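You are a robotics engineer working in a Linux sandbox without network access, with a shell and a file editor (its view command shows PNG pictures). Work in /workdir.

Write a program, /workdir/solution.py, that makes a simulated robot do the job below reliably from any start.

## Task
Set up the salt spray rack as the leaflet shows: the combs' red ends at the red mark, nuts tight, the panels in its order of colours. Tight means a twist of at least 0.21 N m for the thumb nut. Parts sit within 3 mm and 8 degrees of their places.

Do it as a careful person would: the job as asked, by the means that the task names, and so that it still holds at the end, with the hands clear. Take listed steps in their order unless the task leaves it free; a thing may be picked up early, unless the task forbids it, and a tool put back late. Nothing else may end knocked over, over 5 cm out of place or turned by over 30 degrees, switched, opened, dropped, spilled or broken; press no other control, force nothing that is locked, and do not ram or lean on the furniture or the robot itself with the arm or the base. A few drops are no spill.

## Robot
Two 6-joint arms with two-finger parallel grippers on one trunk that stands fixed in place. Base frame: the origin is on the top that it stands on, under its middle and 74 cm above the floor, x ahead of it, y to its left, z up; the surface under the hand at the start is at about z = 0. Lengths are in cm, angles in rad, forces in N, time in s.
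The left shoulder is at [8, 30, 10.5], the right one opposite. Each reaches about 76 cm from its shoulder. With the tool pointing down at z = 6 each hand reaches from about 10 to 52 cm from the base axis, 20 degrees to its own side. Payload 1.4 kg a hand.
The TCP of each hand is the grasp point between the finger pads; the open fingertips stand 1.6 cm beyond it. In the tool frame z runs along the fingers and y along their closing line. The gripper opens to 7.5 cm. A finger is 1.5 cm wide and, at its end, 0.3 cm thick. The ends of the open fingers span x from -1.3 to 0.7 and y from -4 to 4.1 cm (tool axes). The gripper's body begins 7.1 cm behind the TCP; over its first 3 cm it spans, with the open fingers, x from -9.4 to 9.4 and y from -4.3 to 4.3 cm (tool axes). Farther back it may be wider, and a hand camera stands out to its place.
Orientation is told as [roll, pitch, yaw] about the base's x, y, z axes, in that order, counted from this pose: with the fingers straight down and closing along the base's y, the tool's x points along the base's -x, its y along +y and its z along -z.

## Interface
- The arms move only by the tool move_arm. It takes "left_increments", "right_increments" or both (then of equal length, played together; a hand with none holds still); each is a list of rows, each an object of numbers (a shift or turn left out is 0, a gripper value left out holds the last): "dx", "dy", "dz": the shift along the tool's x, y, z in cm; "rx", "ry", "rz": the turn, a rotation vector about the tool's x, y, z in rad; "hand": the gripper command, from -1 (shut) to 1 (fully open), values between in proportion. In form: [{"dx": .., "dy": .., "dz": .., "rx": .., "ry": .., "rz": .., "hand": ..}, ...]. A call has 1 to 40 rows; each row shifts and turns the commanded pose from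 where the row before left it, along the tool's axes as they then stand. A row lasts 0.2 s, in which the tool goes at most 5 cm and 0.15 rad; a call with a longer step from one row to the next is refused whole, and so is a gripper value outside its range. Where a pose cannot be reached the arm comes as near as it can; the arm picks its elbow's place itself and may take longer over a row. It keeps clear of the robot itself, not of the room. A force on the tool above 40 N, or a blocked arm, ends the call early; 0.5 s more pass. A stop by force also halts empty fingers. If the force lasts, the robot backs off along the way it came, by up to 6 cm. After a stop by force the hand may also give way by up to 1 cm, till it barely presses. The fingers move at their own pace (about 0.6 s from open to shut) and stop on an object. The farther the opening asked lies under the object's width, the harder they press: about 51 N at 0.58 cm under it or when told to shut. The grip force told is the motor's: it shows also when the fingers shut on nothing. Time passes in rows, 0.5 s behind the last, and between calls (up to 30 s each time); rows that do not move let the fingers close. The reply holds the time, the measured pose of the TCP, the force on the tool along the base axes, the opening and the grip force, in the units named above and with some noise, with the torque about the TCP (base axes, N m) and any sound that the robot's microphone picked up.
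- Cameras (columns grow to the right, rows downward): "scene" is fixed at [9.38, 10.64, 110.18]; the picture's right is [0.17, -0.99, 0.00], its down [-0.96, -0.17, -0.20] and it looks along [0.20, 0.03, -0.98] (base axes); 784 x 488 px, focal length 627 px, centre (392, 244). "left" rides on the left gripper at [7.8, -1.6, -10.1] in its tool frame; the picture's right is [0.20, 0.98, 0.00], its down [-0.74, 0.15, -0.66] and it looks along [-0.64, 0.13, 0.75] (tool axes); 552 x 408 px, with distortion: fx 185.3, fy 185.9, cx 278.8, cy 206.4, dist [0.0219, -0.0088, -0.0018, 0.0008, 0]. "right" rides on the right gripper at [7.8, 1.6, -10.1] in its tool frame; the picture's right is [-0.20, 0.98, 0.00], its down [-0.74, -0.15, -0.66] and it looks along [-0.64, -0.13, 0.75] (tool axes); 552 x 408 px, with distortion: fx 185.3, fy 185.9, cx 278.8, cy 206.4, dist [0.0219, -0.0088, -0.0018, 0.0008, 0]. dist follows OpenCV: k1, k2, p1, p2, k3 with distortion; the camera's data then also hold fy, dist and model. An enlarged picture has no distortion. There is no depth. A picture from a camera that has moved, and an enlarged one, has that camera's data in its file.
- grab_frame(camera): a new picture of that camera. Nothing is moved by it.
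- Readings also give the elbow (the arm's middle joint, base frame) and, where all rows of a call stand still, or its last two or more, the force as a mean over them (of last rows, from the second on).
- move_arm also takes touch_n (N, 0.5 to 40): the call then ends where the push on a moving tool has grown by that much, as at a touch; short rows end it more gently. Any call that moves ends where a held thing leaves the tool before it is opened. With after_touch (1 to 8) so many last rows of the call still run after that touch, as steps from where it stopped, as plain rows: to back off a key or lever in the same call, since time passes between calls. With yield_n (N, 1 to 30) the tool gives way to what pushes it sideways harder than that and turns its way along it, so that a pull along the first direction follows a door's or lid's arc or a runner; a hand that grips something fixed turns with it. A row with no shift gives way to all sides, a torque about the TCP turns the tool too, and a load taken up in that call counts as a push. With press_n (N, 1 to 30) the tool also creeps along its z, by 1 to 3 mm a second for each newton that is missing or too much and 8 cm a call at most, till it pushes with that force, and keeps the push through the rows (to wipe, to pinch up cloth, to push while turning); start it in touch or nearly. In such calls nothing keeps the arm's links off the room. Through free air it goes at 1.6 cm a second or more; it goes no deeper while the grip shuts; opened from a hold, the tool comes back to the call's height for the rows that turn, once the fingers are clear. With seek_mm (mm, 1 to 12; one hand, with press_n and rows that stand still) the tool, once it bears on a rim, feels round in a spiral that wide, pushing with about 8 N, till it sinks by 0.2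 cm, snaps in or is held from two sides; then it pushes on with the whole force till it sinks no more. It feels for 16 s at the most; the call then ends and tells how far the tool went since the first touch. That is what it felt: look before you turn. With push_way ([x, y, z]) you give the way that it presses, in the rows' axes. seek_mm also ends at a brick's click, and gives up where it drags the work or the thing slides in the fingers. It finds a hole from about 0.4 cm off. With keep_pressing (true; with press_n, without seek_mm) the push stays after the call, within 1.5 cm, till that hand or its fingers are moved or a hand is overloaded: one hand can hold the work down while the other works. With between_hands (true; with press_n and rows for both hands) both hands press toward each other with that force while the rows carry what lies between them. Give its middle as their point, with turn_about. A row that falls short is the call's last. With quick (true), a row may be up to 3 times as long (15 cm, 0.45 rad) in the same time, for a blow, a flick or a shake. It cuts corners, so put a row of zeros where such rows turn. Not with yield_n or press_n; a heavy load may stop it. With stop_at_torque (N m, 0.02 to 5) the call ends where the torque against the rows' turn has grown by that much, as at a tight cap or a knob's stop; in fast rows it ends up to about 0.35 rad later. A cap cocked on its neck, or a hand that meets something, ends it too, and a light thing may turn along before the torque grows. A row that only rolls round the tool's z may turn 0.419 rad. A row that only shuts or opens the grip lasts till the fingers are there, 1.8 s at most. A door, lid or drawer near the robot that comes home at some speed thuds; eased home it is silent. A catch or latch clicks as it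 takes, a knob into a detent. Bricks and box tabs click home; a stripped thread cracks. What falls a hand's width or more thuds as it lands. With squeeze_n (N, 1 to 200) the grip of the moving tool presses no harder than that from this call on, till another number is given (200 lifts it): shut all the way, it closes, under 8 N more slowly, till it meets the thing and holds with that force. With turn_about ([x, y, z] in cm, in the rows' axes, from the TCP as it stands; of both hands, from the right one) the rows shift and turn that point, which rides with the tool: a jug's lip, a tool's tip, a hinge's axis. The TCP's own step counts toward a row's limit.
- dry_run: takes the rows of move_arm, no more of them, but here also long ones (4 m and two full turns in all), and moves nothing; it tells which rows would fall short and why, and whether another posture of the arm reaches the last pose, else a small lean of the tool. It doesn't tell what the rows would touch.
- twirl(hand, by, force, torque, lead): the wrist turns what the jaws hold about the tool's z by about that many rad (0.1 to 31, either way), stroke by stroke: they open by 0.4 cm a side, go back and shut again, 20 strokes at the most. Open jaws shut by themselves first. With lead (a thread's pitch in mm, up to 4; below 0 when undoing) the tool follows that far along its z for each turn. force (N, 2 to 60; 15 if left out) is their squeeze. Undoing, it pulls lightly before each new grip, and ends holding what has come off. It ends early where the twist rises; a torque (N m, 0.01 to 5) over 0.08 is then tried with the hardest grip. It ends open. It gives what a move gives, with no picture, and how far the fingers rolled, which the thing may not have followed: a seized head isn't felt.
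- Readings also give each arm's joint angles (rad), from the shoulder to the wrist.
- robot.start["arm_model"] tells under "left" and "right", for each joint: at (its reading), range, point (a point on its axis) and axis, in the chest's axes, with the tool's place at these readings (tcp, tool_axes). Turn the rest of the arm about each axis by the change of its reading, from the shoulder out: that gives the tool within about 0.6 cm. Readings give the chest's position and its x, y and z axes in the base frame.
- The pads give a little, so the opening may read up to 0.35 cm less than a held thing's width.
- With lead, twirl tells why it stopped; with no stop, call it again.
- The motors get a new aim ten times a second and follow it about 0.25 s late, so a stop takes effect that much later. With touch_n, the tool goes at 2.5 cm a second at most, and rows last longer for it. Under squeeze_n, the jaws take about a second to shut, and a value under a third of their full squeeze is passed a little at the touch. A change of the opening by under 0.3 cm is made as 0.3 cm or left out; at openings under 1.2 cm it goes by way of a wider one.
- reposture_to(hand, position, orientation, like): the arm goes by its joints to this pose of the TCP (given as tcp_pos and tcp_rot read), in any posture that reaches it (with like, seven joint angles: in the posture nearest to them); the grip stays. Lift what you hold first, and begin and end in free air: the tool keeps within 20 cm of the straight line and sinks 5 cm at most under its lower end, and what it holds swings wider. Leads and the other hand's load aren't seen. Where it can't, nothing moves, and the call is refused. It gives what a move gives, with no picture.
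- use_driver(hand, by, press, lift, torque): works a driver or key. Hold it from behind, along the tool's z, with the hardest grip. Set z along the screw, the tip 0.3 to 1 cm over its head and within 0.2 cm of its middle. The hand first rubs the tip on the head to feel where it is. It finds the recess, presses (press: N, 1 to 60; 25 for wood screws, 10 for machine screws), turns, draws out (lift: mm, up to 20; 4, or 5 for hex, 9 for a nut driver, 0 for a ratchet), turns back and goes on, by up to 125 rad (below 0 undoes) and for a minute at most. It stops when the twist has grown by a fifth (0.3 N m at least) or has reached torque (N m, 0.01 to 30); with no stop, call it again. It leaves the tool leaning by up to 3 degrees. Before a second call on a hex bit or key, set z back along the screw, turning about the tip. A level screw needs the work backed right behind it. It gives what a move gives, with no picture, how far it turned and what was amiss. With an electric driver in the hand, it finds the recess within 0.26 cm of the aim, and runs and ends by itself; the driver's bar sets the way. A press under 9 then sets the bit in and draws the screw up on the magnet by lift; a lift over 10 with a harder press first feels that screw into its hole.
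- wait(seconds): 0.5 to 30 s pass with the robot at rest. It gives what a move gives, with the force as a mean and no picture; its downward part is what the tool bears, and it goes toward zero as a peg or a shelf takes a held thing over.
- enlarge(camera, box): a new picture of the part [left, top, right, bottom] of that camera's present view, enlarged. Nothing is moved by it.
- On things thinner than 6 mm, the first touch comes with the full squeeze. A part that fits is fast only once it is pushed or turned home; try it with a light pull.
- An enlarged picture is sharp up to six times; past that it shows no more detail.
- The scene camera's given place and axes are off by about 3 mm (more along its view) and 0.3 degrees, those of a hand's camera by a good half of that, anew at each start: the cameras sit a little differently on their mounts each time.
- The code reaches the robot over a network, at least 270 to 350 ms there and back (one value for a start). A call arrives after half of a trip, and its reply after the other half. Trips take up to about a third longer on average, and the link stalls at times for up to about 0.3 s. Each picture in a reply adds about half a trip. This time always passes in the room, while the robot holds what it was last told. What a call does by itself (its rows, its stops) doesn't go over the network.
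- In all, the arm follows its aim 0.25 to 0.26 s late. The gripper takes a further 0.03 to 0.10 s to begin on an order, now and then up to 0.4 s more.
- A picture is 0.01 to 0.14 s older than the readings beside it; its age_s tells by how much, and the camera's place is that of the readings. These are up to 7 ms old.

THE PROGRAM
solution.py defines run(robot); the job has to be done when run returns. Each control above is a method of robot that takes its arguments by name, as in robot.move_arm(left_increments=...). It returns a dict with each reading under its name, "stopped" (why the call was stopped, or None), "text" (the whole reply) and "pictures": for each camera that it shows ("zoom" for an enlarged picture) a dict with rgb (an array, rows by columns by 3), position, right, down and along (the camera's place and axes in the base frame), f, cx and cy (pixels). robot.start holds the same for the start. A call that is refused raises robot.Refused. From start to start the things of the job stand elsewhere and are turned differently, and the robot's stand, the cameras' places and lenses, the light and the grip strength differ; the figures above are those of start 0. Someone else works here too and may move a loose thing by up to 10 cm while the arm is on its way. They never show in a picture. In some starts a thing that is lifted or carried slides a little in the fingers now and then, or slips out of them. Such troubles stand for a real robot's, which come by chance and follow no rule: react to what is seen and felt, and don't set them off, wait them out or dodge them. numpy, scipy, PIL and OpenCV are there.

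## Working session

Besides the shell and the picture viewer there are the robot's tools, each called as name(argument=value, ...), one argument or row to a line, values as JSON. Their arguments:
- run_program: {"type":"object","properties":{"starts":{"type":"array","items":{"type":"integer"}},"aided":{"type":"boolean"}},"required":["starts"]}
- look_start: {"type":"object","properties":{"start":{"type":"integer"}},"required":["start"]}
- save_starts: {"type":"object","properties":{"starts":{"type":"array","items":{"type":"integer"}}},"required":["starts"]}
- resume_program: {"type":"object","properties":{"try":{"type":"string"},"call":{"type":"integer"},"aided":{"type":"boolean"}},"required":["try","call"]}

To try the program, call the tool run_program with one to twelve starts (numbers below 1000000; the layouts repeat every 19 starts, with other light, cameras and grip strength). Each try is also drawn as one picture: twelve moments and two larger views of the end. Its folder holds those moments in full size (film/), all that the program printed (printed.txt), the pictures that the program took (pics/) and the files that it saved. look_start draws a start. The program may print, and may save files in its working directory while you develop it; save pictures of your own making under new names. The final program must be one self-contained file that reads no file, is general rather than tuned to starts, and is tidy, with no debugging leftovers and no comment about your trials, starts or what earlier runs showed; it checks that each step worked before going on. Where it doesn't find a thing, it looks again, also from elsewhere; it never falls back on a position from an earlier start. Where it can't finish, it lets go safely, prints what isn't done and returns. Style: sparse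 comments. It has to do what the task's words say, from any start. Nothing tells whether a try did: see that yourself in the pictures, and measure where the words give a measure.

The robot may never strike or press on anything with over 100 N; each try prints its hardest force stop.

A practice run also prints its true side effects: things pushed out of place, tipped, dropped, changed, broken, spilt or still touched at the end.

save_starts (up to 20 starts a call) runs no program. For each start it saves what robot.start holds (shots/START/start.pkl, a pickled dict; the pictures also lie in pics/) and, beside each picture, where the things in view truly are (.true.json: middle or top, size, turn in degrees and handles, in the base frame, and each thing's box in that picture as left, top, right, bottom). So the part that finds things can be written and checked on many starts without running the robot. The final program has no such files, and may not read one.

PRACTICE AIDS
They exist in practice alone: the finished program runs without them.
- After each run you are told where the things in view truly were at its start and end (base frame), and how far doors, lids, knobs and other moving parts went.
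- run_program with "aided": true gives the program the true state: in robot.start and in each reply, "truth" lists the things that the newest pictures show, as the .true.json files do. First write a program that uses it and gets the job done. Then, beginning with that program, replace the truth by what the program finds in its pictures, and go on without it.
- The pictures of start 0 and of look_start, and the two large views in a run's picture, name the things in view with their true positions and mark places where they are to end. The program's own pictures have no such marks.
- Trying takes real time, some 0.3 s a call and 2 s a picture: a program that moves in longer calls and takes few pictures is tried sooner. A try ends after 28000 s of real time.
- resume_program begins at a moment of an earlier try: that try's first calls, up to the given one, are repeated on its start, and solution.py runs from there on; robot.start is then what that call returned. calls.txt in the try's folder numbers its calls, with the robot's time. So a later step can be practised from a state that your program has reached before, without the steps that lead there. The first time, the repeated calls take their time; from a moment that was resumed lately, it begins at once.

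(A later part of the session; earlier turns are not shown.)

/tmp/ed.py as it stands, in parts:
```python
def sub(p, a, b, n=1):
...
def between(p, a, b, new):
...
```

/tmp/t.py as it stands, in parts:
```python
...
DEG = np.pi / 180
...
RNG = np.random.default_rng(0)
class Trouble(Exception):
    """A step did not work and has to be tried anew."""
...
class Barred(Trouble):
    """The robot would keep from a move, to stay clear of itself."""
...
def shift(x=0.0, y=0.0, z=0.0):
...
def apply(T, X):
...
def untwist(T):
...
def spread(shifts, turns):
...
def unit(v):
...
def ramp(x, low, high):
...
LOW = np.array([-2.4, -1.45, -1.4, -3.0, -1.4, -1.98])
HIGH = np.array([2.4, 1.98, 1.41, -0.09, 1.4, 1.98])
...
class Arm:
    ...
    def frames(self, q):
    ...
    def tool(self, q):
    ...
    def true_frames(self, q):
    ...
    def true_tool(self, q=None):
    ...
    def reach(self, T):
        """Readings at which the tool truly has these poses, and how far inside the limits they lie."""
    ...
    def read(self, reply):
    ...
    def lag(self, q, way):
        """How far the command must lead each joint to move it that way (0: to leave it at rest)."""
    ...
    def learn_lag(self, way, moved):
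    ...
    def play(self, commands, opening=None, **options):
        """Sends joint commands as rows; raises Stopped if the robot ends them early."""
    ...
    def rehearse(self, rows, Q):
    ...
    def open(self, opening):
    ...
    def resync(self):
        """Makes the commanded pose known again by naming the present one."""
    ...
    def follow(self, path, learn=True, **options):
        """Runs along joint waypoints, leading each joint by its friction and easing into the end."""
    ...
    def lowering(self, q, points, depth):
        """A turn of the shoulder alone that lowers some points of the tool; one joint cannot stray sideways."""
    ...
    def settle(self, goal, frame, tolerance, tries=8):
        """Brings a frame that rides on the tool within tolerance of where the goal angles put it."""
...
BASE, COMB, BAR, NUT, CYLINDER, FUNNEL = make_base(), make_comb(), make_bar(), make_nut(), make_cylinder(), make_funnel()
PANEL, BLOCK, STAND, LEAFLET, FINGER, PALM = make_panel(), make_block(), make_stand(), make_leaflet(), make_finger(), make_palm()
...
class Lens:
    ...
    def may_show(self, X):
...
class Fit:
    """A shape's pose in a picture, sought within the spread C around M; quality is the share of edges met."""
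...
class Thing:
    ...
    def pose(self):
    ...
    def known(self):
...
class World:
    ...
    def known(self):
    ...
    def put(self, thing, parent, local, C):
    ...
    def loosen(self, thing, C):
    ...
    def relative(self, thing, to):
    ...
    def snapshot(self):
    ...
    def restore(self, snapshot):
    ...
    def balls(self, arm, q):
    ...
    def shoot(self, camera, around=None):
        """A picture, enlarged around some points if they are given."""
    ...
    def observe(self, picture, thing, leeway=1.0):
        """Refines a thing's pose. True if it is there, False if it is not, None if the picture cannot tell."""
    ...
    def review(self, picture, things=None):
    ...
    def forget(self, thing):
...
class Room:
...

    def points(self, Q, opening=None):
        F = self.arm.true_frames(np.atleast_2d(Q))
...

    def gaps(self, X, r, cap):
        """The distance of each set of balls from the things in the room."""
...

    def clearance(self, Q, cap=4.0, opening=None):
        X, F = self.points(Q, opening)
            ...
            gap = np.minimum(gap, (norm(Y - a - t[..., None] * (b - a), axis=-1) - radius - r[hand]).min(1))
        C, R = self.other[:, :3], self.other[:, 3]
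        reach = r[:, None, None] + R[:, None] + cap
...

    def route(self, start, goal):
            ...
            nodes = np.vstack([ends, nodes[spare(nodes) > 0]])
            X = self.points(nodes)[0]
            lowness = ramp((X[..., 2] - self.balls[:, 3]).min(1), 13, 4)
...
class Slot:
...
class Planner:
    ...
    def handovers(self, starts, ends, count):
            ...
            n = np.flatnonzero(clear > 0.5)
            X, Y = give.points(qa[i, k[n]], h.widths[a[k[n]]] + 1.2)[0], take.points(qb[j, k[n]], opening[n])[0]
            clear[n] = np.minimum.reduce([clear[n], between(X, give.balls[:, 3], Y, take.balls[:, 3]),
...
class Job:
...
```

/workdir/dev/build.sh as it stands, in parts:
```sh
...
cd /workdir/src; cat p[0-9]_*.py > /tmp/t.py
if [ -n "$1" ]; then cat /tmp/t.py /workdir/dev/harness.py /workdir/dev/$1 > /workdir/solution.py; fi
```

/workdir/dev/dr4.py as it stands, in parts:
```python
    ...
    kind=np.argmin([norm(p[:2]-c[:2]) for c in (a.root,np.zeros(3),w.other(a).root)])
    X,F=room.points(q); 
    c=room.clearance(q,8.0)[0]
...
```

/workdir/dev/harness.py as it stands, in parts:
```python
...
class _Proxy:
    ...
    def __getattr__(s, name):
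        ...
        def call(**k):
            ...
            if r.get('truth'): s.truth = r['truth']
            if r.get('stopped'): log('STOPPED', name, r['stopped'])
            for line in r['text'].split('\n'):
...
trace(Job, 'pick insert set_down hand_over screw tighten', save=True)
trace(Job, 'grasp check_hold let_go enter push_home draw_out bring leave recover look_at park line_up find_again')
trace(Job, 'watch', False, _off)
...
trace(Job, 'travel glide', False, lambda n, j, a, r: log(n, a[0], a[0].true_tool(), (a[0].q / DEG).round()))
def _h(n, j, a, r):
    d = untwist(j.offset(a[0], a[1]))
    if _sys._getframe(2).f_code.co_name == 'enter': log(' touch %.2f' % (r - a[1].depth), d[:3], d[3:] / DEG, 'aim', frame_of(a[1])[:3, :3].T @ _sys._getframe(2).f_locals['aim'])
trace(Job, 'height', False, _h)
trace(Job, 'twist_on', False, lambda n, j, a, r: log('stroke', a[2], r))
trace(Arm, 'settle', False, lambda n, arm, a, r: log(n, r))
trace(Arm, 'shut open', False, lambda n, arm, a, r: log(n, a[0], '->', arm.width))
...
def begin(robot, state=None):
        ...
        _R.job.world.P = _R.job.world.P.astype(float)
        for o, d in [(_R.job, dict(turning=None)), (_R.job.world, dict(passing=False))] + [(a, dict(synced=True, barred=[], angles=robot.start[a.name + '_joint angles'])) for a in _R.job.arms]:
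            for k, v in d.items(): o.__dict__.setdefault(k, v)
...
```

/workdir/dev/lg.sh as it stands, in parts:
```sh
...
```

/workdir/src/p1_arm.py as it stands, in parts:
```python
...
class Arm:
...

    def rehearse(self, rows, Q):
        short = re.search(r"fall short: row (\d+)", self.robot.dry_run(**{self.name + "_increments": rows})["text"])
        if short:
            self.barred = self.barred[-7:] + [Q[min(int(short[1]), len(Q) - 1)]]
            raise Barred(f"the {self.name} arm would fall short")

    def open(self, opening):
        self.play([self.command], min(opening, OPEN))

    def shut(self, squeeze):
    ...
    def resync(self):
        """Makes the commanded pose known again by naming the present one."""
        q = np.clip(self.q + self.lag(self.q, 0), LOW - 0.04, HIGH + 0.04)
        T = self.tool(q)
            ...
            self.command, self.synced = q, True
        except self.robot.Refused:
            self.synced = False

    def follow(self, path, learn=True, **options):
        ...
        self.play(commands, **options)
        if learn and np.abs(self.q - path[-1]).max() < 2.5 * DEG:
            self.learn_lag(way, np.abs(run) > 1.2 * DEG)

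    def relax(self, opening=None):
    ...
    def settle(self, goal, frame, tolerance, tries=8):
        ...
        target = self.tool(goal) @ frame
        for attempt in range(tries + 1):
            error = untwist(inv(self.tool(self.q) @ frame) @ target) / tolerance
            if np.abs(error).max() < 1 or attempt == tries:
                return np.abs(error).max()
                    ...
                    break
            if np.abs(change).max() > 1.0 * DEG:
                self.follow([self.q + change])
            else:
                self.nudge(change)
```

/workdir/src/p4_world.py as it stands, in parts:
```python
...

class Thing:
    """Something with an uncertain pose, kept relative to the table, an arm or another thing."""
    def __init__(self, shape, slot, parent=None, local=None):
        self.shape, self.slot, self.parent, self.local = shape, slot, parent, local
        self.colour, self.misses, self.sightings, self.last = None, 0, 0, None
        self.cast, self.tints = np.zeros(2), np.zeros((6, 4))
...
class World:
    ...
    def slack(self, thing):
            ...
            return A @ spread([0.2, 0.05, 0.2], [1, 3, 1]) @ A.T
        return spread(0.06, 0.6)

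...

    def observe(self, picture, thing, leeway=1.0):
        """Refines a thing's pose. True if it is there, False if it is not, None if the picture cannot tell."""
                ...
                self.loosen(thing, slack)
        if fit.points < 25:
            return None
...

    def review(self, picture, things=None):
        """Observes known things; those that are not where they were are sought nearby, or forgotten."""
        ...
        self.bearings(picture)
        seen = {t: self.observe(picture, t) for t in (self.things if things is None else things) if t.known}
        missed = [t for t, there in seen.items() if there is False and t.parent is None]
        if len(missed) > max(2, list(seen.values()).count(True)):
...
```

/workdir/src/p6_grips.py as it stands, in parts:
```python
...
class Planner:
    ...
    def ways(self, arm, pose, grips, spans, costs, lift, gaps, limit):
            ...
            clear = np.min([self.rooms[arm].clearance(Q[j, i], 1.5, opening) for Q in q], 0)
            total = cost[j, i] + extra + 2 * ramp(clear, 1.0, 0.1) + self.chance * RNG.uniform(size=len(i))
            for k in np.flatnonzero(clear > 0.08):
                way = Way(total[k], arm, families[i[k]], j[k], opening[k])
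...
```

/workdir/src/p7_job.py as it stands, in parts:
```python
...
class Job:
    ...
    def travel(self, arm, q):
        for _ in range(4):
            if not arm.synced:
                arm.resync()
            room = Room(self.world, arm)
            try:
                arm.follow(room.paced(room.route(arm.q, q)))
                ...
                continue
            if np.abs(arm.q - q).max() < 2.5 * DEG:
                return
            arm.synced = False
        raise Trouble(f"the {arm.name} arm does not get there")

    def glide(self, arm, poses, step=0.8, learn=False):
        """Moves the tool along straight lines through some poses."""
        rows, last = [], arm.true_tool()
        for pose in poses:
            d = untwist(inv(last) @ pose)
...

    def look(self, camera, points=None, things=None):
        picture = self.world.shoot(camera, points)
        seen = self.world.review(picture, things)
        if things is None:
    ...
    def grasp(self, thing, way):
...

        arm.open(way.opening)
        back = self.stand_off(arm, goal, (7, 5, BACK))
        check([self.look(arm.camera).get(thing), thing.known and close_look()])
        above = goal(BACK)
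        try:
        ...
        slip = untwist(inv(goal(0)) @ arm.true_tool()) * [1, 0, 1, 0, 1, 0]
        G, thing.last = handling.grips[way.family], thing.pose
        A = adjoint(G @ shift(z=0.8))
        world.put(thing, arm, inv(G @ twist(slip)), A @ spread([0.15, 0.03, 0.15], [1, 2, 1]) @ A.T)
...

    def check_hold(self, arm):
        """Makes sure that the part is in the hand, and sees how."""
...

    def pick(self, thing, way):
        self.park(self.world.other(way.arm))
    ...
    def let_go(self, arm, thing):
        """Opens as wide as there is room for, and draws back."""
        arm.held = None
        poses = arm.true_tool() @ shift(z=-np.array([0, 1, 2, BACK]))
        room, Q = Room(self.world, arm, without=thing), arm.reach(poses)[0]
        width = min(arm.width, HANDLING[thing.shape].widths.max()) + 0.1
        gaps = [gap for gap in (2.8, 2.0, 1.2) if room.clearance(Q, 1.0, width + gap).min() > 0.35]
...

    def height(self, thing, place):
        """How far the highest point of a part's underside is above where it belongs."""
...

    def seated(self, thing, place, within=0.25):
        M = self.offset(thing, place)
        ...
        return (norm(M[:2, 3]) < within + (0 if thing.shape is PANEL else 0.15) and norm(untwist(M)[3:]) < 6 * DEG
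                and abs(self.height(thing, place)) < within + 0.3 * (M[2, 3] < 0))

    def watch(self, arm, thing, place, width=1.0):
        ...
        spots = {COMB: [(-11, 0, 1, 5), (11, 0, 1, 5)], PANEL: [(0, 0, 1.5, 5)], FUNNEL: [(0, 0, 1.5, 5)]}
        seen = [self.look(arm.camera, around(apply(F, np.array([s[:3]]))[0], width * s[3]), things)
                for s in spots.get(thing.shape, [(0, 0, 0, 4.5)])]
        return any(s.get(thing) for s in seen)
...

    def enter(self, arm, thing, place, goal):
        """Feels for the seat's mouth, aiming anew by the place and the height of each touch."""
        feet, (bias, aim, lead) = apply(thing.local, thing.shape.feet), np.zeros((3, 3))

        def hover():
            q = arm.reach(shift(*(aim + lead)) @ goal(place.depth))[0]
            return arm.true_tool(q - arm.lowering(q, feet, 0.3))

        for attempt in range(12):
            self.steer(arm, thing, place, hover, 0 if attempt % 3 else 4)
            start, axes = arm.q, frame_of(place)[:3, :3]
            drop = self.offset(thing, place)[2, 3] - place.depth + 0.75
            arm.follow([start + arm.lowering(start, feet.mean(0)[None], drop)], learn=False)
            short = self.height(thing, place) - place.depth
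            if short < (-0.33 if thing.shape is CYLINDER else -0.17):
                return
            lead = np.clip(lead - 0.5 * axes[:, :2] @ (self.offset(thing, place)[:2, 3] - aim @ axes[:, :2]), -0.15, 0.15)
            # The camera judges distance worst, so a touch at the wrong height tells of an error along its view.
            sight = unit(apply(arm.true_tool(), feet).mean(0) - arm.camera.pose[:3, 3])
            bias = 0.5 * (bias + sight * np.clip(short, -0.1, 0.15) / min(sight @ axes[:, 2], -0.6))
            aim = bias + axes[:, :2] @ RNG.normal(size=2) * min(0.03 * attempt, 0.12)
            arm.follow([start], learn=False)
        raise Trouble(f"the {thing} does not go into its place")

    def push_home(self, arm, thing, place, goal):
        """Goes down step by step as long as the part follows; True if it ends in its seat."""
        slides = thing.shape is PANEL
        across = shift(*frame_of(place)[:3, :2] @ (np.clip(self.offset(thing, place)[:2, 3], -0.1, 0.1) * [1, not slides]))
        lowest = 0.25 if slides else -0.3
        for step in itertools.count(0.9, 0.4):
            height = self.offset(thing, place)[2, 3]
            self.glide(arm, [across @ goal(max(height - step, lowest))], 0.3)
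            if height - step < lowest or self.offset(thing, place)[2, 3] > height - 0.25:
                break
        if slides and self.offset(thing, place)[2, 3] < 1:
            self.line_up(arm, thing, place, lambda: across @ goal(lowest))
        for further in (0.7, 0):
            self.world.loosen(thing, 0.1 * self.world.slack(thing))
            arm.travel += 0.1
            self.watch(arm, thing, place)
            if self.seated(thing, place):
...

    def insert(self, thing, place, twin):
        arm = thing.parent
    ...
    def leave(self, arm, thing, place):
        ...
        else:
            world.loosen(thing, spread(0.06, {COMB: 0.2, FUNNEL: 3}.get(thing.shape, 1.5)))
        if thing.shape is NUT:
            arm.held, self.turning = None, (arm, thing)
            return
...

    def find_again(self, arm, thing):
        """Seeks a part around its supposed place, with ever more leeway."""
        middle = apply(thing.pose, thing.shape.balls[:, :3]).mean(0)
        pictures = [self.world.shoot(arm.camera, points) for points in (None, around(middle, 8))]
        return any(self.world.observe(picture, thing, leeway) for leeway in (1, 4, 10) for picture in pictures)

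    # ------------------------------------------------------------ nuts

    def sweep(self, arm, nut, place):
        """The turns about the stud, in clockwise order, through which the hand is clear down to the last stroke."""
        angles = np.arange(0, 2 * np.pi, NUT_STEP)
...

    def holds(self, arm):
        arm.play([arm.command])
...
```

```bash
cd /workdir/dev; W=130 ./lg.sh 034_start25 1197 1246 ' open\| shut\| look \| park' | head -40; sed -n 1210,1240p ../runs/034_start25/calls.txt | tr '\n' ';'; python - <<'E'
from lk import *
import glob
for n in (1216,1217,1218,1219,1220,1221,1222,1223,1224,1225):
    try: j=state('034_start25',n)
    except Exception as e: continue
    a=j.arms[1]; print(n,a.q/DEG,a.command/DEG,a.lag_fit/DEG, a.boost/DEG)
E
```

```text
1197 1813s travel left [23.38 30.49 24.44] [-1. -29. 8. -8. 1. 1.]
1197 1813s grasp cylinder6 way(0.1 right f19 t16 o4.9)
1200 1820s travel right [24.49 -31.34 11.94] [-56. 2. 47. -10. 51. -47.]
1204 1825s glide right [26.72 -27.13 9.03] [-42. -2. 56. -31. 57. -68.]
1207 1828s glide right [27.26 -26.08 8.27] [-38. -4. 59. -39. 58. -76.]
1211 1834s settle 1.88
1214 1839s glide right [27.43 -26.11 11.23] [-38. -10. 56. -32. 58. -75.]
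1214 1839s check_hold right
1215 1839s plan cylinder6 [1.37 way(0.0 right f19 t0 o0.0) [[0. 0. 0.]]]
1215 1839s insert* cylinder6  [0. 0. 0.]
1215 1839s bring right cylinder6  [0. 0. 0.]
1217 1847s travel right [36.24 15.71 14.62] [38. 56. -47. -20. 60. -104.]
1219 1847s = watch True [0.04 0.02 4.87] [0.23 -0.22 0.]
1221 1852s glide right [36.65 15.66 10.76] [38. 58. -41. -27. 60. -104.]
1221 1852s enter right cylinder6  .
1222 1852s = watch True [-0.07 0.16 1.09] [-0.37 -0.65 -0.]
1233 1866s settle 2.20
1235 1868s touch -0.04 [-0.33 0.06 0.44] [-1.6 0.93 0.] aim [0. 0. 0.]
1240 1872s settle TROUBLE the right arm would fall short
1240 1872s enter TROUBLE the right arm would fall short
1240 1872s draw_out right cylinder6  1.20
1240 1872s glide TROUBLE out of reach of the right arm
1240 1872s draw_out TROUBLE out of reach of the right arm
1240 1872s insert TROUBLE out of reach of the right arm
1240 1872s recover
1241 1873s plan cylinder6 [1.28 way(0.0 right f19 t0 o0.0) [[0. 0. 0.]]]
1241 1873s insert* cylinder6  [0. 0. 0.]
1241 1873s bring right cylinder6  [0. 0. 0.]
1245 1873s travel TROUBLE the right arm does not get there
1245 1873s bring TROUBLE the right arm does not get there
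1245 1873s insert TROUBLE the right arm does not get there
1245 1873s recover
1246 1876s plan cylinder6 [1.20 way(0.0 right f19 t0 o0.0) [[0. 0. 0.]]]
1246 1876s insert* cylinder6  [0. 0. 0.]
1246 1876s bring right cylinder6  [0. 0. 0.]
1210 1832.9 s move_arm;1211 1834.3 s move_arm;1212 1836.6 s move_arm;1213 1836.9 s dry_run;1214 1839.2 s move_arm;1215 1839.5 s grab_frame;1216 1840.3 s dry_run;1217 1846.9 s move_arm;1218 1847.3 s grab_frame;1219 1848.3 s enlarge;1220 1849.1 s dry_run;1221 1852.2 s move_arm;1222 1852.5 s enlarge;1223 1853.3 s dry_run;1224 1854.8 s move_arm;1225 1856.2 s move_arm;1226 1856.5 s dry_run;1227 1858.0 s move_arm;1228 1859.5 s move_arm;1229 1860.9 s move_arm;1230 1862.3 s move_arm;1231 1863.8 s move_arm;1232 1864.1 s dry_run;1233 1865.5 s move_arm;1234 1865.9 s dry_run;1235 1867.5 s move_arm;1236 1867.9 s dry_run;1237 1869.8 s move_arm;1238 1870.1 s dry_run;1239 1871.7 s move_arm;1240 1872.0 s dry_run;1218 [  38.44   56.33  -46.79  -20.32   59.82 -104.11] [  38.29   57.65  -46.98  -21.48   59.09 -105.16] [[-0.67  0.67  0.    0.  ]
 [-0.28  0.45  0.09  0.84]
 [ 0.13  1.06  0.05 -0.34]
 [ 0.47  0.86 -0.46 -0.23]
 [-0.19  0.54  0.25 -0.19]
 [ 0.53  1.29  0.    0.  ]] [[0. 0. 0. 0. 0. 0.]
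 [0. 0. 0. 0. 0. 0.]]
1219 [  38.51   56.32  -46.89  -20.34   59.82 -104.25] [  38.29   57.65  -46.98  -21.48   59.09 -105.16] [[-0.67  0.67  0.    0.  ]
 [-0.28  0.45  0.09  0.84]
 [ 0.13  1.06  0.05 -0.34]
 [ 0.47  0.86 -0.46 -0.23]
 [-0.19  0.54  0.25 -0.19]
 [ 0.53  1.29  0.    0.  ]] [[0. 0. 0. 0. 0. 0.]
 [0. 0. 0. 0. 0. 0.]]
1222 [  38.44   57.81  -40.99  -26.79   59.83 -104.49] [  38.01   57.37  -36.61  -30.32   59.79 -105.69] [[-0.67  0.67  0.    0.  ]
 [-0.28  0.45  0.09  0.84]
 [ 0.13  1.06  0.05 -0.34]
 [ 0.47  0.86 -0.46 -0.23]
 [-0.19  0.54  0.25 -0.19]
 [ 0.53  1.29  0.    0.  ]] [[0. 0. 0. 0. 0. 0.]
 [0. 0. 0. 0. 0. 0.]]
```

```bash
cd /workdir/dev; export OMP_NUM_THREADS=1; cat > ds.py <<'E'
from lk import *
for run in sys.argv[1:]:
    fs=sorted(int(f.split('look')[-1][:-4]) for f in glob.glob(f'../runs/{run}/st/look*.pkl')); last={}; cnt=0
    for n in fs:
        j=state(run,n)
        for a in j.arms:
            d=(a.command-a.q-a.lag(a.q,0))/DEG; bad=np.abs(d).max()>2.6
            if bad and not last.get(a.name) and cnt<7: cnt+=1; print(run[4:],n,a.name,a.held,(a.q/DEG).round(),d.round(1),untwist(inv(a.tool(a.q))@a.tool(a.command))[:3].round(1))
            last[a.name]=bad
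E
python ds.py 034_start{25,21,23,28,29,31,32,35}
```

```text
start25 1222 right cylinder [  38.   58.  -41.  -27.   60. -104.] [ 0.2 -0.3  4.2 -3.9  0.2 -1.7] [-1.6 -0.   0.4]
start21 249 left nut [ 35.   8.  18. -28.   5.  42.] [ 0.1  2.1  2.4 -2.8  0.4  0.4] [0.3 0.1 1.8]
start23 1771 right funnel [  36.   47.  -28.  -39.   79. -108.] [-0.1  2.   1.2  0.8 -3.   0.4] [-2.5  0.1  0.5]
start23 1796 right funnel [  36.   47.  -29.  -39.   78. -108.] [ 0.1  2.4 -0.3  2.  -2.7  0.7] [-2.2  0.2  0.6]
start23 1828 right funnel [  36.   47.  -28.  -39.   78. -108.] [ 0.   2.   1.2  0.8 -2.7  0.2] [-2.5  0.   0.7]
start23 1838 right funnel [  36.   47.  -28.  -37.   78. -107.] [ 0.   2.2 -0.5  0.4 -3.2 -0.6] [-2.   0.5  0.6]
start23 1875 right funnel [  36.   47.  -29.  -39.   78. -108.] [ 0.3  2.4  0.   2.6 -3.   1.3] [-2.4 -0.1  0.9]
start23 1916 right funnel [  36.   46.  -29.  -36.   76. -107.] [ 0.   3.  -1.2  1.6  0.5  1.5] [-1.3  0.1  0.5]
start29 824 left None [-62.  12.   9. -26.   0. -85.] [ 0.3 -1.3 -1.6  1.5 -0.2 -3.2] [ 0.   0.5 -1.4]
start29 1173 right None [ 12.  -5.  25. -23.   1.  -2.] [-0.2 -0.3 -1.9  1.  -0.1 -3.4] [-0.3 -0.1 -0.9]
start29 1182 right None [ 75.  35. -28. -32. -33. -47.] [-0.4  3.   0.3 -0.6  1.3  0.3] [ 1.3 -0.3  2. ]
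start29 1512 left silver panel [ -81.   29.   -0.  -22.   46. -102.] [ 0.4  0.1  0.   0.4 -2.8 -0.7] [-0.4 -0.   0. ]
start29 1522 left silver panel [ -81.   27.    3.  -26.   47. -103.] [ 0.9 -0.4  1.7 -0.9 -3.4 -0.9] [-0.8 -0.3  0.6]
start29 1567 left silver panel [ -81.   29.    0.  -23.   46. -102.] [ 0.2  1.7 -0.1  0.7 -2.6  0.3] [-1.   0.2  0.5]
start29 1583 left silver panel [ -81.   27.    3.  -26.   47. -103.] [ 0.9 -0.8  2.4 -1.5 -3.5 -0.9] [-0.7 -0.3  0.5]
start31 1136 left None [-33.  -1.  23. -22.  -1.  15.] [ 0.1 -0.9 -0.9  0.8 -0.3 -3.9] [-0.2  0.2 -0.8]
start31 1345 left silver panel [  8. -19.  39. -30.  18. -11.] [-0.1  1.8  2.3 -2.6  1.2  0.6] [ 0.2 -0.1  1.2]
start31 1396 left silver panel [  8. -19.  39. -30.  18. -12.] [ 0.7  0.5  2.7 -2.8  1.2 -0.9] [0.3 0.3 1. ]
start31 1415 left silver panel [  9. -19.  39. -30.  18. -12.] [ 0.7  0.5  2.8 -3.2 -0.2 -1. ] [ 0.1 -0.1  1.1]
start31 1447 left silver panel [  8. -19.  39. -30.  18. -11.] [ 1.   0.7  2.6 -3.2  0.  -1.1] [0.1 0.1 1.1]
start31 1494 left silver panel [  8. -19.  39. -30.  19. -11.] [ 1.   0.8  2.4 -2.9  0.9 -1.3] [0.2 0.4 1. ]
start31 1545 left silver panel [  8. -18.  39. -30.  18. -11.] [ 0.9  0.5  2.5 -2.7  1.2 -1.2] [0.3 0.5 1. ]
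start32 1222 right silver panel [ 19.  10.  11. -17.  26. -14.] [ 1.3  1.9  2.5 -3.2 -1.  -1.5] [-0.2 -0.4  1.9]
start32 1235 right silver panel [ 19.  10.  11. -17.  26. -14.] [ 1.2  1.4  2.5 -3.1 -1.1 -1.6] [-0.2 -0.4  1.7]
start32 1249 right silver panel [ 19.  10.  11. -17.  26. -14.] [ 1.2  1.3  2.5 -2.9 -1.1 -1.6] [-0.1 -0.3  1.7]
start32 1275 right silver panel [ 19.  10.  10. -17.  26. -14.] [ 1.1  1.3  2.6 -3.  -0.9 -1.3] [-0.1 -0.4  1.7]
start32 1290 right silver panel [ 19.  10.  11. -17.  26. -14.] [ 1.4  1.9  2.4 -3.2 -0.5 -1.3] [-0.2 -0.2  1.9]
start32 1302 right silver panel [ 19.  10.  11. -17.  26. -14.] [ 1.   1.3  2.2 -2.7 -1.  -1.3] [-0.2 -0.4  1.5]
start32 1327 right silver panel [ 19.  10.  10. -16.  26. -14.] [ 1.   1.2  2.9 -3.3 -0.6 -1.2] [-0.1 -0.3  1.7]
```

```bash
cd /workdir/dev; cat > e25.py <<'E'
def run(robot):
    job = begin(robot); job.survey(); L, R = job.arms
    def show(tag): print(tag, R.q / DEG, (R.command - R.q) / DEG, _R.last['text'][:90].replace('\n', ' '))
    for k in range(2):
        job.travel(R, np.array([38.4, 56.3, -46.8, -20.3, 59.8, -104.1]) * DEG); show('top')
        T = R.true_tool()
        job.glide(R, [shift(z=-0.8) @ T, shift(z=-3.8) @ T], 0.6); show('down')
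        print(R.reach(shift(z=-3.8) @ T)[0] / DEG)
        R.play([R.command] * 3); show('wait')
        job.glide(R, [T], 0.6); show('up')
        R.resync(); show('resync')
    job.park(R)
E
./build.sh e25.py; python - <<'E'
from lk import *
for n in (1219,1222):
    j=state('034_start25',n); a=j.arms[1]; r=Room(j.world,a); X,F=r.points(a.q)
    print(r.clearance(a.q), a.true_tool()[:3,3], (a.errors.reshape(4,6)[:3]/DEG).round(1))
    for t in j.world.known():
        if t is a.held: continue
        Y=apply(inv(t.pose),X[0]); d=np.min([(Y@S[:,:3].T+S[:,3]).max(1) for S in t.shape.solids],0)-r.balls[:,3]
        if d.min()<4: print('  ',t,d.min().round(1),r.balls[d.argmin()])
E
```

```text
[3.03] [36.39 15.61 14.62] [[ 0.1  0.5 -0.3  0.2  0.2  2.8]
 [ 0.   0.4 -0.2  0.7  0.1  0. ]
 [-0.1  0.   0.  -0.1 -0.1  0.1]]
   comb 3.8 [-6.43 -1.48  4.91  0.5   6.  ]
   bar 3.7 [-7.17 -1.82  3.6   0.5   6.  ]
   blue panel 3.2 [-0.05 -0.15  1.5   0.15  6.  ]
   green panel 3.2 [-6.43 -1.48  4.91  0.5   6.  ]
   black panel 3.0 [ 0.55 -0.15  1.5   0.15  6.  ]
   gold panel 3.6 [-0.77 -0.    0.37  1.6   6.  ]
[0.62] [36.65 15.66 10.76] [[ 0.1  0.5 -0.3  0.2  0.2  2.8]
 [ 0.   0.4 -0.2  0.7  0.1  0. ]
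 [-0.2  0.   0.  -0.  -0.1  0.1]]
   base 0.6 [-6.8   1.65  4.29  0.5   6.  ]
   comb 3.9 [-6.42 -1.48  4.89  0.5   6.  ]
   bar 3.6 [-7.17 -1.82  3.58  0.5   6.  ]
   blue panel 3.3 [ 0.55 -0.15  1.5   0.15  6.  ]
   green panel 3.4 [-6.42 -1.48  4.89  0.5   6.  ]
   black panel 3.3 [ 0.55 -0.15  1.5   0.15  6.  ]
```

run_program(
  starts=[25],
)

```text
start 25: the program ran to its end; ended at 77 s after 44 calls; force stops 0; side effects: none; picture: runs/036_start25/film.png
truly, at the start (base frame, cm): rack base middle [31.2, 22.8, 2.5], turned -87.0 degrees; slotted comb middle [45.8, 47.2, 1.6], turned -91.0 degrees; clamp bar middle [30.1, -1.2, 0.5], turned 163.0 degrees; slotted comb middle [45.4, 15.3, 1.6], turned -91.0 degrees; clamp bar middle [38.4, -1.5, 0.5], turned 76.0 degrees; silver test panel middle [26.0, 52.8, 5.6], turned -53.0 degrees; red test panel middle [18.7, 62.3, 5.6], turned -53.0 degrees; gold test panel middle [30.9, 46.4, 5.6], turned -53.0 degrees; blue test panel middle [21.2, 59.1, 5.6], turned -53.0 degrees; black test panel middle [28.3, 49.9, 5.6], turned -53.0 degrees; green test panel middle [23.6, 56.0, 5.6], turned -53.0 degrees; fog cylinder middle [15.4, 16.3, 5.0], turned 50.0 degrees; fog funnel middle [15.4, -11.2, 3.9], turned 86.0 degrees; fog cylinder middle [27.5, -26.2, 5.0], turned -126.0 degrees; fog funnel middle [32.0, -11.8, 3.9], turned -96.0 degrees; thumb nut middle [24.6, -8.8, 0.8], turned 171.0 degrees
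truly, at the end (base frame, cm): rack base middle [31.2, 22.8, 2.5], turned -87.0 degrees; slotted comb middle [45.8, 47.2, 1.6], turned -91.0 degrees; clamp bar middle [30.1, -1.2, 0.5], turned 163.0 degrees; slotted comb middle [45.4, 15.3, 1.6], turned -91.0 degrees; clamp bar middle [38.4, -1.5, 0.5], turned 76.0 degrees; silver test panel middle [26.0, 52.8, 5.6], turned -53.0 degrees; red test panel middle [18.7, 62.3, 5.6], turned -53.0 degrees; gold test panel middle [30.9, 46.4, 5.6], turned -53.0 degrees; blue test panel middle [21.2, 59.1, 5.6], turned -53.0 degrees; black test panel middle [28.3, 49.9, 5.6], turned -53.0 degrees; green test panel middle [23.6, 56.0, 5.6], turned -53.0 degrees; fog cylinder middle [15.4, 16.3, 5.0], turned 50.0 degrees; fog funnel middle [15.4, -11.2, 3.9], turned 86.0 degrees; fog cylinder middle [27.5, -26.2, 5.0], turned -126.0 degrees; fog funnel middle [32.0, -11.8, 3.9], turned -96.0 degrees; thumb nut middle [24.6, -8.8, 0.8], turned 171.0 degrees
top [  38.24   54.89  -46.02  -21.09   59.14 -104.3 ] [ 0.28  2.13 -1.69 -0.16  1.41 -0.6 ] t: 51.1 left_tcp_pos: [23.43, 30.11, 24.48] left_tcp_rot: [0.009, -0.494, -0.009] left_for
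down [  38.22   54.82  -36.77  -29.72   59.12 -104.43] [-0.02  1.6   0.38 -0.45  0.16 -0.02] t: 54.3 left_tcp_pos: [23.43, 30.1, 24.47] left_tcp_rot: [0.009, -0.494, -0.01] left_force
[  38.26   54.8   -37.2   -29.85   59.14 -104.35]
wait [  38.22   54.85  -36.76  -29.91   59.11 -104.45] [-0.02  1.57  0.37 -0.27  0.16 -0.  ] t: 55.8 left_tcp_pos: [23.42, 30.1, 24.46] left_tcp_rot: [0.009, -0.492, -0.01] left_force
up [  38.08   55.48  -47.5   -20.38   59.13 -104.08] [ 0.09  1.1  -0.15 -0.08  0.3   0.19] t: 59.0 left_tcp_pos: [23.42, 30.1, 24.45] left_tcp_rot: [0.009, -0.492, -0.01] left_force
resync [  37.99   55.43  -47.46  -20.2    59.13 -104.12] [-0.    0.98 -0.45 -0.02  0.16  0.07] t: 60.0 left_tcp_pos: [23.41, 30.09, 24.44] left_tcp_rot: [0.009, -0.492, -0.01] left_forc
top [  38.27   55.89  -45.75  -20.34   59.57 -104.17] [ 0.32  2.1  -0.23 -0.    1.52  0.14] t: 61.6 left_tcp_pos: [23.41, 30.09, 24.44] left_tcp_rot: [0.009, -0.492, -0.01] left_forc
down [  38.21   56.38  -37.57  -28.53   59.89 -104.22] [ 0.02  1.39  0.92 -0.66 -0.19 -0.09] t: 65.1 left_tcp_pos: [23.4, 30.09, 24.43] left_tcp_rot: [0.011, -0.49, -0.012] left_force
[  38.3    56.08  -37.47  -28.85   59.57 -104.22]
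wait [  38.22   56.42  -37.59  -28.45   59.9  -104.19] [ 0.01  1.35  0.94 -0.74 -0.19 -0.13] t: 66.6 left_tcp_pos: [23.39, 30.1, 24.41] left_tcp_rot: [0.011, -0.49, -0.012] left_force
up [  38.16   56.62  -46.87  -20.05   59.66 -104.06] [ 0.08  0.45 -0.51  0.34 -1.06 -0.02] t: 69.8 left_tcp_pos: [23.38, 30.1, 24.4] left_tcp_rot: [0.011, -0.49, -0.012] left_force:
resync [  38.08   56.62  -46.87  -19.95   59.73 -104.07] [-0.01  0.92 -0.4   0.05  0.09  0.04] t: 70.8 left_tcp_pos: [23.38, 30.1, 24.4] left_tcp_rot: [0.011, -0.49, -0.012] left_force:
```

```bash
cd /workdir/dev; export OMP_NUM_THREADS=1 OPENBLAS_NUM_THREADS=1; python - <<'E'
from ed import *
between('p5','    def clearance(self, Q','        C, R = self.other','''    def own_gap(self, Q, opening=None):
        """How far the hand is from where the robot, going by its readings, would stop it short of its own body."""
        F, hand = self.arm.frames(np.atleast_2d(Q)), self.balls[:, 4] == 6
        X, r = self.points(F, opening)[:, hand], self.balls[hand, 3] - 1.1 * (self.balls[hand, 3] == 2.5)
        out = np.abs(np.abs(X) - [6, 30, 0]) - [4.1, 10.8, 5.9]
        shoulder, upper = F[:, 1, None, :3, 3], (F[:, 2] - F[:, 1])[:, None, :3, 3]
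        along = np.clip(((X - shoulder) * upper).sum(-1, keepdims=True) / 26.4 ** 2, 0, 1)
        gaps = (norm(np.maximum(out, 0), axis=-1) + np.minimum(out.max(-1), 0), norm(X - shoulder, axis=-1) - 5.15,
                norm(X - shoulder - along * upper, axis=-1) - 4.4)
        return (np.min(gaps, 0) - r).min(1)

    def clearance(self, Q, cap=4.0, opening=None):
        X, r = self.points(self.arm.true_frames(np.atleast_2d(Q)), opening), self.balls[:, 3]
        height = X[..., 2] - r
        height += np.abs(self.finger) * np.interp(height, (0.05, 0.2, 1.2), (0, 0.7, 0))
        gap = np.minimum.reduce([height.min(1), self.gaps(X, r, cap), self.own_gap(Q, opening)])
''')
between('p5','    def points(self, Q','    def gaps','''    def points(self, F, opening=None):
        X = np.empty((len(F), len(self.balls), 3))
        for link in np.unique(self.balls[:, 4]):
            on = self.balls[:, 4] == link
            X[:, on] = apply(F[:, int(link)], self.balls[on, :3])
        half = np.reshape(self.arm.width if opening is None else opening, (-1, 1)) / 2
        return X + self.finger[:, None] * (half * F[:, 6, :3, 1])[:, None]

''')
sub('p5','X = self.points(nodes)[0]','X = self.points(self.arm.true_frames(nodes))')
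sub('p6','''X, Y = give.points(qa[i, k[n]], h.widths[a[k[n]]] + 1.2)[0], take.points(qb[j, k[n]], opening[n])[0]''','''X = give.points(giver.true_frames(qa[i, k[n]]), h.widths[a[k[n]]] + 1.2)
            Y = take.points(taker.true_frames(qb[j, k[n]]), opening[n])''')
E
cat ed.py; ./build.sh; sed -i 's/    X,F=room.points(q); //' dr4.py; python dr4.py
```

```text
def sub(p, a, b, n=1):
    p='/workdir/src/'+[f for f in __import__('os').listdir('/workdir/src') if f.startswith(p)][0]
    s=open(p).read()
    assert s.count(a)>=1, ('missing', a[:60])
    assert n==0 or s.count(a)==n, ('count', s.count(a), a[:60])
    open(p,'w').write(s.replace(a,b))
def between(p, a, b, new):
    p='/workdir/src/'+[f for f in __import__('os').listdir('/workdir/src') if f.startswith(p)][0]
    s=open(p).read()
    i=s.index(a); j=s.index(b,i+1) if b else len(s)
    open(p,'w').write(s[:i]+new+s[j:])
Counter({("the arm would meet the robot's body", False): 1280, ('ok', False): 198, ('the arm would meet the other arm', False): 20, ("the arm can't take that pose from this posture", True): 1, ("the arm would meet the robot's body", True): 1})
(np.int64(0), 'ok') 85 [-5.13 -2.28 -1.56 -1.2  -0.33  2.62  5.64]
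(np.int64(0), "the arm would meet the robot's body") 1025 [-3.3  -1.35 -0.91 -0.64 -0.34  0.07  0.62]
(np.int64(1), 'ok') 89 [-5.67 -3.63 -1.94 -1.51 -1.11  2.39  4.91]
(np.int64(1), "the arm would meet the robot's body") 237 [-5.9  -3.33 -2.44 -1.9  -1.29 -0.33  1.88]
(np.int64(2), 'ok') 24 [-5.02 -3.06 -2.18 -1.92 -1.41 -1.18 -1.15]
(np.int64(2), 'the arm would meet the other arm') 20 [-4.52 -4.28 -2.8  -1.6  -0.84  1.46  1.67]
(np.int64(2), "the arm would meet the robot's body") 18 [-2.05 -1.67 -1.21 -0.57 -0.23  0.22  0.38]
```

```bash
cd /workdir/dev; export OMP_NUM_THREADS=1 OPENBLAS_NUM_THREADS=1; python - <<'E'
from ed import *
between('p1','    def rehearse','    def open','''    def rehearse(self, rows, Q):
        text = self.robot.dry_run(**{self.name + "_increments": rows})["text"]
        if short := re.search(r"fall short: row (\\d+)", text):
            self.synced = False
            if "would meet" in text:
                self.barred = self.barred[-7:] + [Q[min(int(short[1]), len(Q) - 1)]]
            raise Barred(f"the {self.name} arm would fall short")

''')
sub('p1','''        if learn and np.abs(self.q - path[-1]).max() < 2.5 * DEG:
            self.learn_lag(way, np.abs(run) > 1.2 * DEG)
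''','''        if learn and np.abs(self.q - path[-1]).max() > 2.5 * DEG:
            self.synced = False
        elif learn:
            self.learn_lag(way, np.abs(run) > 1.2 * DEG)
''')
sub('p1','''        """Makes the commanded pose known again by naming the present one."""
''','''        """Where the commanded pose is in doubt, makes it known again by naming the present one."""
        if self.synced:
            return
''')
sub('p1','''        except self.robot.Refused:
            self.synced = False
''','''        except self.robot.Refused:
            pass
''')
sub('p1','''        for attempt in range(tries + 1):
            error''','''        for attempt in range(tries + 1):
            self.resync()
            error''')
sub('p1','''            if np.abs(change).max() > 1.0 * DEG:
                self.follow([self.q + change])
''','''            if np.abs(self.q + change - goal).max() > 4 * DEG:
                change = np.clip(goal, LOW, HIGH) - self.q
            if np.abs(change).max() > 1.0 * DEG:
                self.follow([self.q + change])
''')
sub('p7','''            if not arm.synced:
                arm.resync()
            room = Room''','''            arm.resync()
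            room = Room''')
sub('p7','''            if np.abs(arm.q - q).max() < 2.5 * DEG:
                return
            arm.synced = False
''','''            if np.abs(arm.q - q).max() < 2.5 * DEG:
                return
''')
sub('p7','''            if not arm.synced:
                arm.resync()
            Q = arm.reach''','''            arm.resync()
            Q = arm.reach''')
sub('p7','''        rows, last = [], arm.true_tool()
''','''        arm.resync()
        rows, last = [], arm.true_tool()
''')
sub('p7','''            arm.open(way.opening)
            self.glide(arm, [above])
            raise''','''            arm.open(way.opening)
            if (inv(above) @ arm.true_tool())[2, 3] > 0.5:
                self.glide(arm, [above])
            raise''')
# observing
between('p4','    def observe(self','        if fit.points < 25:','''    def observe(self, picture, thing, leeways=(1,)):
        """Refines a thing's pose. True if it is there, False if it is not, None if the picture cannot tell."""
        M, H = self.relative(thing, picture.eye)
        if not picture.may_show(apply(M, thing.shape.spots[:, :3])):
            return None
        C, slack, cover = 2 * H @ self.P @ H.T + spread(0.03, 0.1), self.slack(thing), self.cover(picture.eye, [thing])
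        fit = Fit(picture, thing.shape, M, C, cover)
        enough, granted = 0.7 * fit.points, 0
        for leeway in leeways:
            if fit.points >= 25 and fit.quality < 0.8:
                wider = max((Fit(picture, thing.shape, M, C + leeway ** 2 * slack, cover, coarse)
                             for coarse in ((0, 4) if picture.focal[0] > 300 else (0,))), key=lambda f: f.quality * (f.points >= enough))
                if wider.points >= enough and wider.quality > max(fit.quality + 0.12, 0.62):
                    fit, granted = wider, leeway
        self.loosen(thing, granted ** 2 * slack)
''')
sub('p4','''    def review(self, picture, things=None):''','''    def review(self, picture, things=None, handled=None):''')
sub('p4','''        seen = {t: self.observe(picture, t) for t in (self.things if things is None else things) if t.known}
''','''        seen = {t: self.observe(picture, t, LEEWAYS if t is handled else (1,)) for t in things or self.things if t.known}
''')
sub('p4','''        return spread(0.06, 0.6)''','''        return spread(0.1, 0.8)''')
sub('p4','''class Thing:''','''LEEWAYS = (1, 3, 8)


class Thing:''')
sub('p4','''self.sightings, self.last = None, 0, 0, None''','''self.sightings, self.last, self.home = None, 0, 0, None, None''')
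sub('p7','''    def look(self, camera, points=None, things=None):
        picture = self.world.shoot(camera, points)
        seen = self.world.review(picture, things)''','''    def look(self, camera, points=None, things=None, handled=None):
        picture = self.world.shoot(camera, points)
        seen = self.world.review(picture, things, handled)''')
sub('p7','''width * s[3]), things)
''','''width * s[3]), things, thing)
''')
between('p7','    def check_hold','    def pick','''    def find_again(self, arm, thing):
        """Seeks a part around its supposed place, with ever more leeway."""
        frame = np.vstack([around(corner, 2) for corner in apply(thing.pose, np.vstack(thing.shape.corners))])
        return any(self.world.observe(self.world.shoot(arm.camera, points), thing, LEEWAYS) for points in (frame, None))

    def check_hold(self, arm):
        if not self.find_again(arm, arm.held):
            raise Trouble(f"the {arm.held} is not seen in the hand")

''')
between('p7','''    def find_again(self, arm, thing):
        """Seeks a part around its supposed place, with ever more leeway."""
        middle''','    # ------------------------------------------------------------ nuts','')
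sub('p7','''        G, thing.last = handling.grips[way.family], thing.pose
''','''        G, thing.last, thing.home = handling.grips[way.family], thing.pose, (thing.parent, thing.local)
''')
between('p7','    def enter(self','    def insert','''    def enter(self, arm, thing, place, goal):
        """Feels for the seat's mouth, and aims anew by where the part is seen to touch."""
        feet, aim, drifts = apply(thing.local, thing.shape.feet), np.zeros(2), []
        sunk = {CYLINDER: 0.33, FUNNEL: 0.3}.get(thing.shape, 0.17)

        def hover():
            q = arm.reach(shift(*frame_of(place)[:3, :2] @ aim) @ goal(place.depth))[0]
            return arm.true_tool(q - arm.lowering(q, feet, 0.3))

        for attempt in range(12):
            self.steer(arm, thing, place, hover, 0 if attempt % 4 else 4)
            aimed = aim + ((thing.pose - hover() @ thing.local)[:3, 3] @ frame_of(place)[:3, :2])
            start, drop = arm.q, self.offset(thing, place)[2, 3] - place.depth + 0.45 + sunk
            arm.follow([start + arm.lowering(start, feet.mean(0)[None], drop)], learn=False)
            heights = self.heights(thing, place)
            if heights.max() < place.depth - sunk or heights.min() < 0.05:
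                return
            drifts.append(self.touching(arm, thing, place) - aimed)
            aim = np.clip(-np.mean(drifts[-3:], 0), -0.4, 0.4) + RNG.normal(size=2) * min(0.015 * attempt, 0.1)
            arm.follow([start], learn=False)
        raise Trouble(f"the {thing} does not go into its place")

    def touching(self, arm, thing, place):
        """Where a part rests on its seat's rim. The camera judges distance worst, but the height is known."""
        before = self.world.snapshot()
        self.world.loosen(thing, spread(0.1, 0.3))
        self.watch(arm, thing, place)
        sight = unit((thing.pose - arm.camera.pose)[:3, 3]) @ frame_of(place)[:3, :3]
        high = np.clip(self.heights(thing, place).mean() - place.depth, -0.2, 0.2)
        miss = self.offset(thing, place)[:2, 3] - sight[:2] * high / min(sight[2], -0.6)
        self.world.restore(before)
        return miss

    def push_home(self, arm, thing, place, goal):
        """Goes down step by step as long as the part follows; True if it ends in its seat."""
        slides = thing.shape is PANEL
        across = shift(*frame_of(place)[:3, :2] @ (np.clip(self.offset(thing, place)[:2, 3], -0.1, 0.1) * [1, not slides]))
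        lowest = 0.4 if slides else -0.3
        for step in itertools.count(0.9, 0.4):
            height = self.offset(thing, place)[2, 3]
            self.glide(arm, [across @ goal(max(height - step, lowest))], 0.3)
            if height - step < lowest or self.offset(thing, place)[2, 3] > height - 0.25:
                break
        if slides:
            return self.line_up(arm, thing, place, lambda height: across @ goal(height))
        for further in (0.7, 0):
            self.world.loosen(thing, 0.1 * self.world.slack(thing))
            arm.travel += 0.1
            self.watch(arm, thing, place)
            if self.seated(thing, place, 0.6 if thing.shape is BAR else 0.25):
                return True
            if further:
                self.glide(arm, [across @ goal(max(self.offset(thing, place)[2, 3] - 1.2, -further))], 0.3)
        return False

    def line_up(self, arm, panel, slot, goal):
        """Slides a panel to the middle of its slot, just off the bottom, and lets it down till it bears."""
        self.watch(arm, panel, slot)
        level = max(self.offset(panel, slot)[2, 3] + 0.1, 0.35)
        if level > 1.8:
            return False
        for attempt in range(5):
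            if abs(self.offset(panel, slot)[1, 3]) < 0.07 + 0.02 * attempt:
                break
            arm.settle(arm.reach(goal(level))[0], panel.local, np.array([0.2, 0.05, 0.15, DEG, 2 * DEG, 2 * DEG]), 5)
            self.watch(arm, panel, slot)
        while (height := self.offset(panel, slot)[2, 3]) > -0.05:
            arm.follow([arm.q + arm.lowering(arm.q, panel.local[None, :3, 3], min(height + 0.2, 0.45))], learn=False)
            if self.offset(panel, slot)[2, 3] > height - 0.2:
                break
        return True

''')
between('p7','    def height(self','    def seated','''    def heights(self, thing, place):
        """How far the corners of a part's underside are above where they belong."""
        return (apply(self.offset(thing, place), thing.shape.feet) - thing.shape.feet)[:, 2]

''')
sub('p7','abs(self.height(thing, place)) <','abs(self.heights(thing, place).max()) <')
sub('p7','''        else:
            world.loosen(thing, spread(0.06, {COMB: 0.2, FUNNEL: 3}.get(thing.shape, 1.5)))
''','''        else:
            fall = 0.06 + abs(self.offset(thing, place)[2, 3]) * (thing.shape is not NUT)
            world.loosen(thing, spread([0.06, 0.06, fall], {COMB: 0.2, FUNNEL: 3}.get(thing.shape, 2)))
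''')
sub('p7','''                        arm.held = None
                        self.world.forget(thing)
                        self.look(arm.camera)
''','''                        self.seek_fallen(arm, thing)
''')
sub('p7','''    def holds(self, arm):''','''    def seek_fallen(self, arm, thing):
        """Looks first in the slot or socket that the part came from, then on the table."""
        world, fell, (parent, local) = self.world, thing.pose, thing.home
        arm.held = None
        if isinstance(parent, Thing) and parent.known and norm((parent.pose @ local - fell)[:3, 3]) < 9:
            world.put(thing, parent, local, spread(0.1, 1.5))
            if self.find_again(arm, thing):
                return
        world.put(thing, None, fell, spread(1, 1))
        world.forget(thing)
        self.look(arm.camera)

    def holds(self, arm):''')
sub('p6','''            total = cost[j, i] + extra + 2 * ramp(clear, 1.0, 0.1) + self.chance * RNG.uniform(size=len(i))
''','''            tight = 2 * ramp(clear, 1.0, 0.1) + 2 * ramp(self.rooms[arm].own_gap(q[0][j, i], opening), 2.0, 0.2)
            total = cost[j, i] + extra + tight + self.chance * RNG.uniform(size=len(i))
''')
E
grep -n "observe(" ../src/*.py; python - <<'E'
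s=open('/workdir/dev/harness.py').read()
i=s.index('def _h(n'); j=s.index("trace(Job, 'twist_on'")
s=s[:i]+'''def _h(n, j, a, r):
    d = untwist(j.offset(a[0], a[1])); f = _sys._getframe(2)
    if f.f_code.co_name == 'enter': log(' touch %.2f' % (r.max() - a[1].depth), d[:3], d[3:] / DEG, 'aim', f.f_locals['aim'], f.f_locals['aimed'])
trace(Job, 'heights', False, _h)
trace(Job, 'touching', False, lambda n, j, a, r: log(' seen', r))
'''+s[j:]
s=s.replace("if r.get('stopped'): log","if name == 'dry_run' and 'short' in r['text']: log('DRY', r['text'][:160])\n            if name == 'reposture_to': log('resync', k['hand'])\n            if r.get('stopped'): log")
s=s.replace("line_up find_again'","line_up find_again seek_fallen'")
s=s.replace("        for o, d in [(_R.job, dict(turning=None))","        for o, d in [(t, dict(home=(None, None))) for t in _R.job.world.things] + [(_R.job, dict(turning=None))")
open('/workdir/dev/harness.py','w').write(s)
E
./build.sh; cat t13.py; cat mkworlds.py | head -30; ls ../worlds | head -30
```

```text
../src/p4_world.py:203:    def observe(self, picture, thing, leeways=(1,)):
../src/p4_world.py:254:        seen = {t: self.observe(picture, t, LEEWAYS if t is handled else (1,)) for t in things or self.things if t.known}
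../src/p4_world.py:325:            seen = [self.observe(picture, panel) for panel in panels]
../src/p7_job.py:222:        return any(self.world.observe(self.world.shoot(arm.camera, points), thing, LEEWAYS) for points in (frame, None))
from viz import *
import pk
def sim(f,verbose=False):
    w=pk.load(f,vars(TT)); out=[]; placed=[]; t0=time.time()
    for a in w.arms: a.q=REST.copy()
    order=list(np.array(w.all(PANEL))[[2,4,1,5,0,3]])
    order=list(np.array(w.all(PANEL))[RNG.permutation(6)]) if SHUFFLE else order
    SE=dict(SEATS); SE[PANEL]=shift(SLOTS, STUD_Y, PLATE + 0.8) @ ry(LEAN)
    for shape,pose in [(sh,p) for sh in (COMB,BAR,NUT,PANEL,CYLINDER,FUNNEL) for p in (SE[sh][::-1] if sh is PANEL else SE[sh])]:
        parts=[order.pop(0)] if shape is PANEL else [t for t in w.all(shape) if t not in placed and t.known]
        place=Place(w.base,pose,HANDLING[shape].depth); s=shape.name[:3]+':'
        for it in range(12):
            t,plan=next_move(w,parts,place,placed,0.2); h=HANDLING[t.shape]
            if not plan or it==11:
                s+='FAIL'
                for a in w.arms: a.held=None
                t=parts[0]; t.parent,t.local=w.base,pose; placed.append(t); break
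            c,way,(where,how)=plan
            if not isinstance(t.parent,Arm): t.last=t.pose; t.parent,t.local=way.arm,inv(h.grips[way.family]); way.arm.held,way.arm.family=t,way.family; s+=('' if t in parts else f'[{t}]')+f'{way.arm.name[0].upper()}{c:.0f}'+('e' if h.widths[way.family]==7 else '')+('s' if h.spans[way.family]!=h.widths[way.family] else '')
            elif isinstance(how,Way): t.parent.held=None; t.parent,t.local=how.arm,inv(h.grips[how.family]); how.arm.held,how.arm.family=t,how.family; s+='h'
            elif where is place: t.parent.held=None; t.parent,t.local=w.base,pose@(shift(z=-1.7) if shape is NUT else np.eye(4)); placed.append(t); break
            else: t.parent.held=None; t.parent,t.local=where.parent,where.pose@how; s+='>'+(where.parent.shape.name[:2] if where.parent else '')
        out.append(s if len(s)>6 or int(s[5])>5 else s[4:])
    print(f.split('/')[-1][5:-4],f'{time.time()-t0:.0f}s',*out,flush=True)
SHUFFLE=False
if __name__=='__main__':
    from multiprocessing import Pool
    Pool(2).map(sim,[f'../worlds/start{s}.pkl' for s in sys.argv[1:] or range(19)],1)
from t2 import *
import pk
def one(f):
    w=replay(f); w.surveyed=True; pk.dump(w,'/workdir/worlds/'+f.split('/')[-2][4:]+'.pkl',vars(TT),w.robot); sys.stdout.flush()
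if __name__=='__main__':
    from multiprocessing import Pool
    Pool(2).map(one,sorted(glob.glob('../runs/012_*/log.pkl')))
start0.pkl
start1.pkl
start10.pkl
start11.pkl
start12.pkl
start13.pkl
start14.pkl
start15.pkl
start16.pkl
start17.pkl
start18.pkl
start2.pkl
start3.pkl
start4.pkl
start5.pkl
start6.pkl
start7.pkl
start8.pkl
start9.pkl
```

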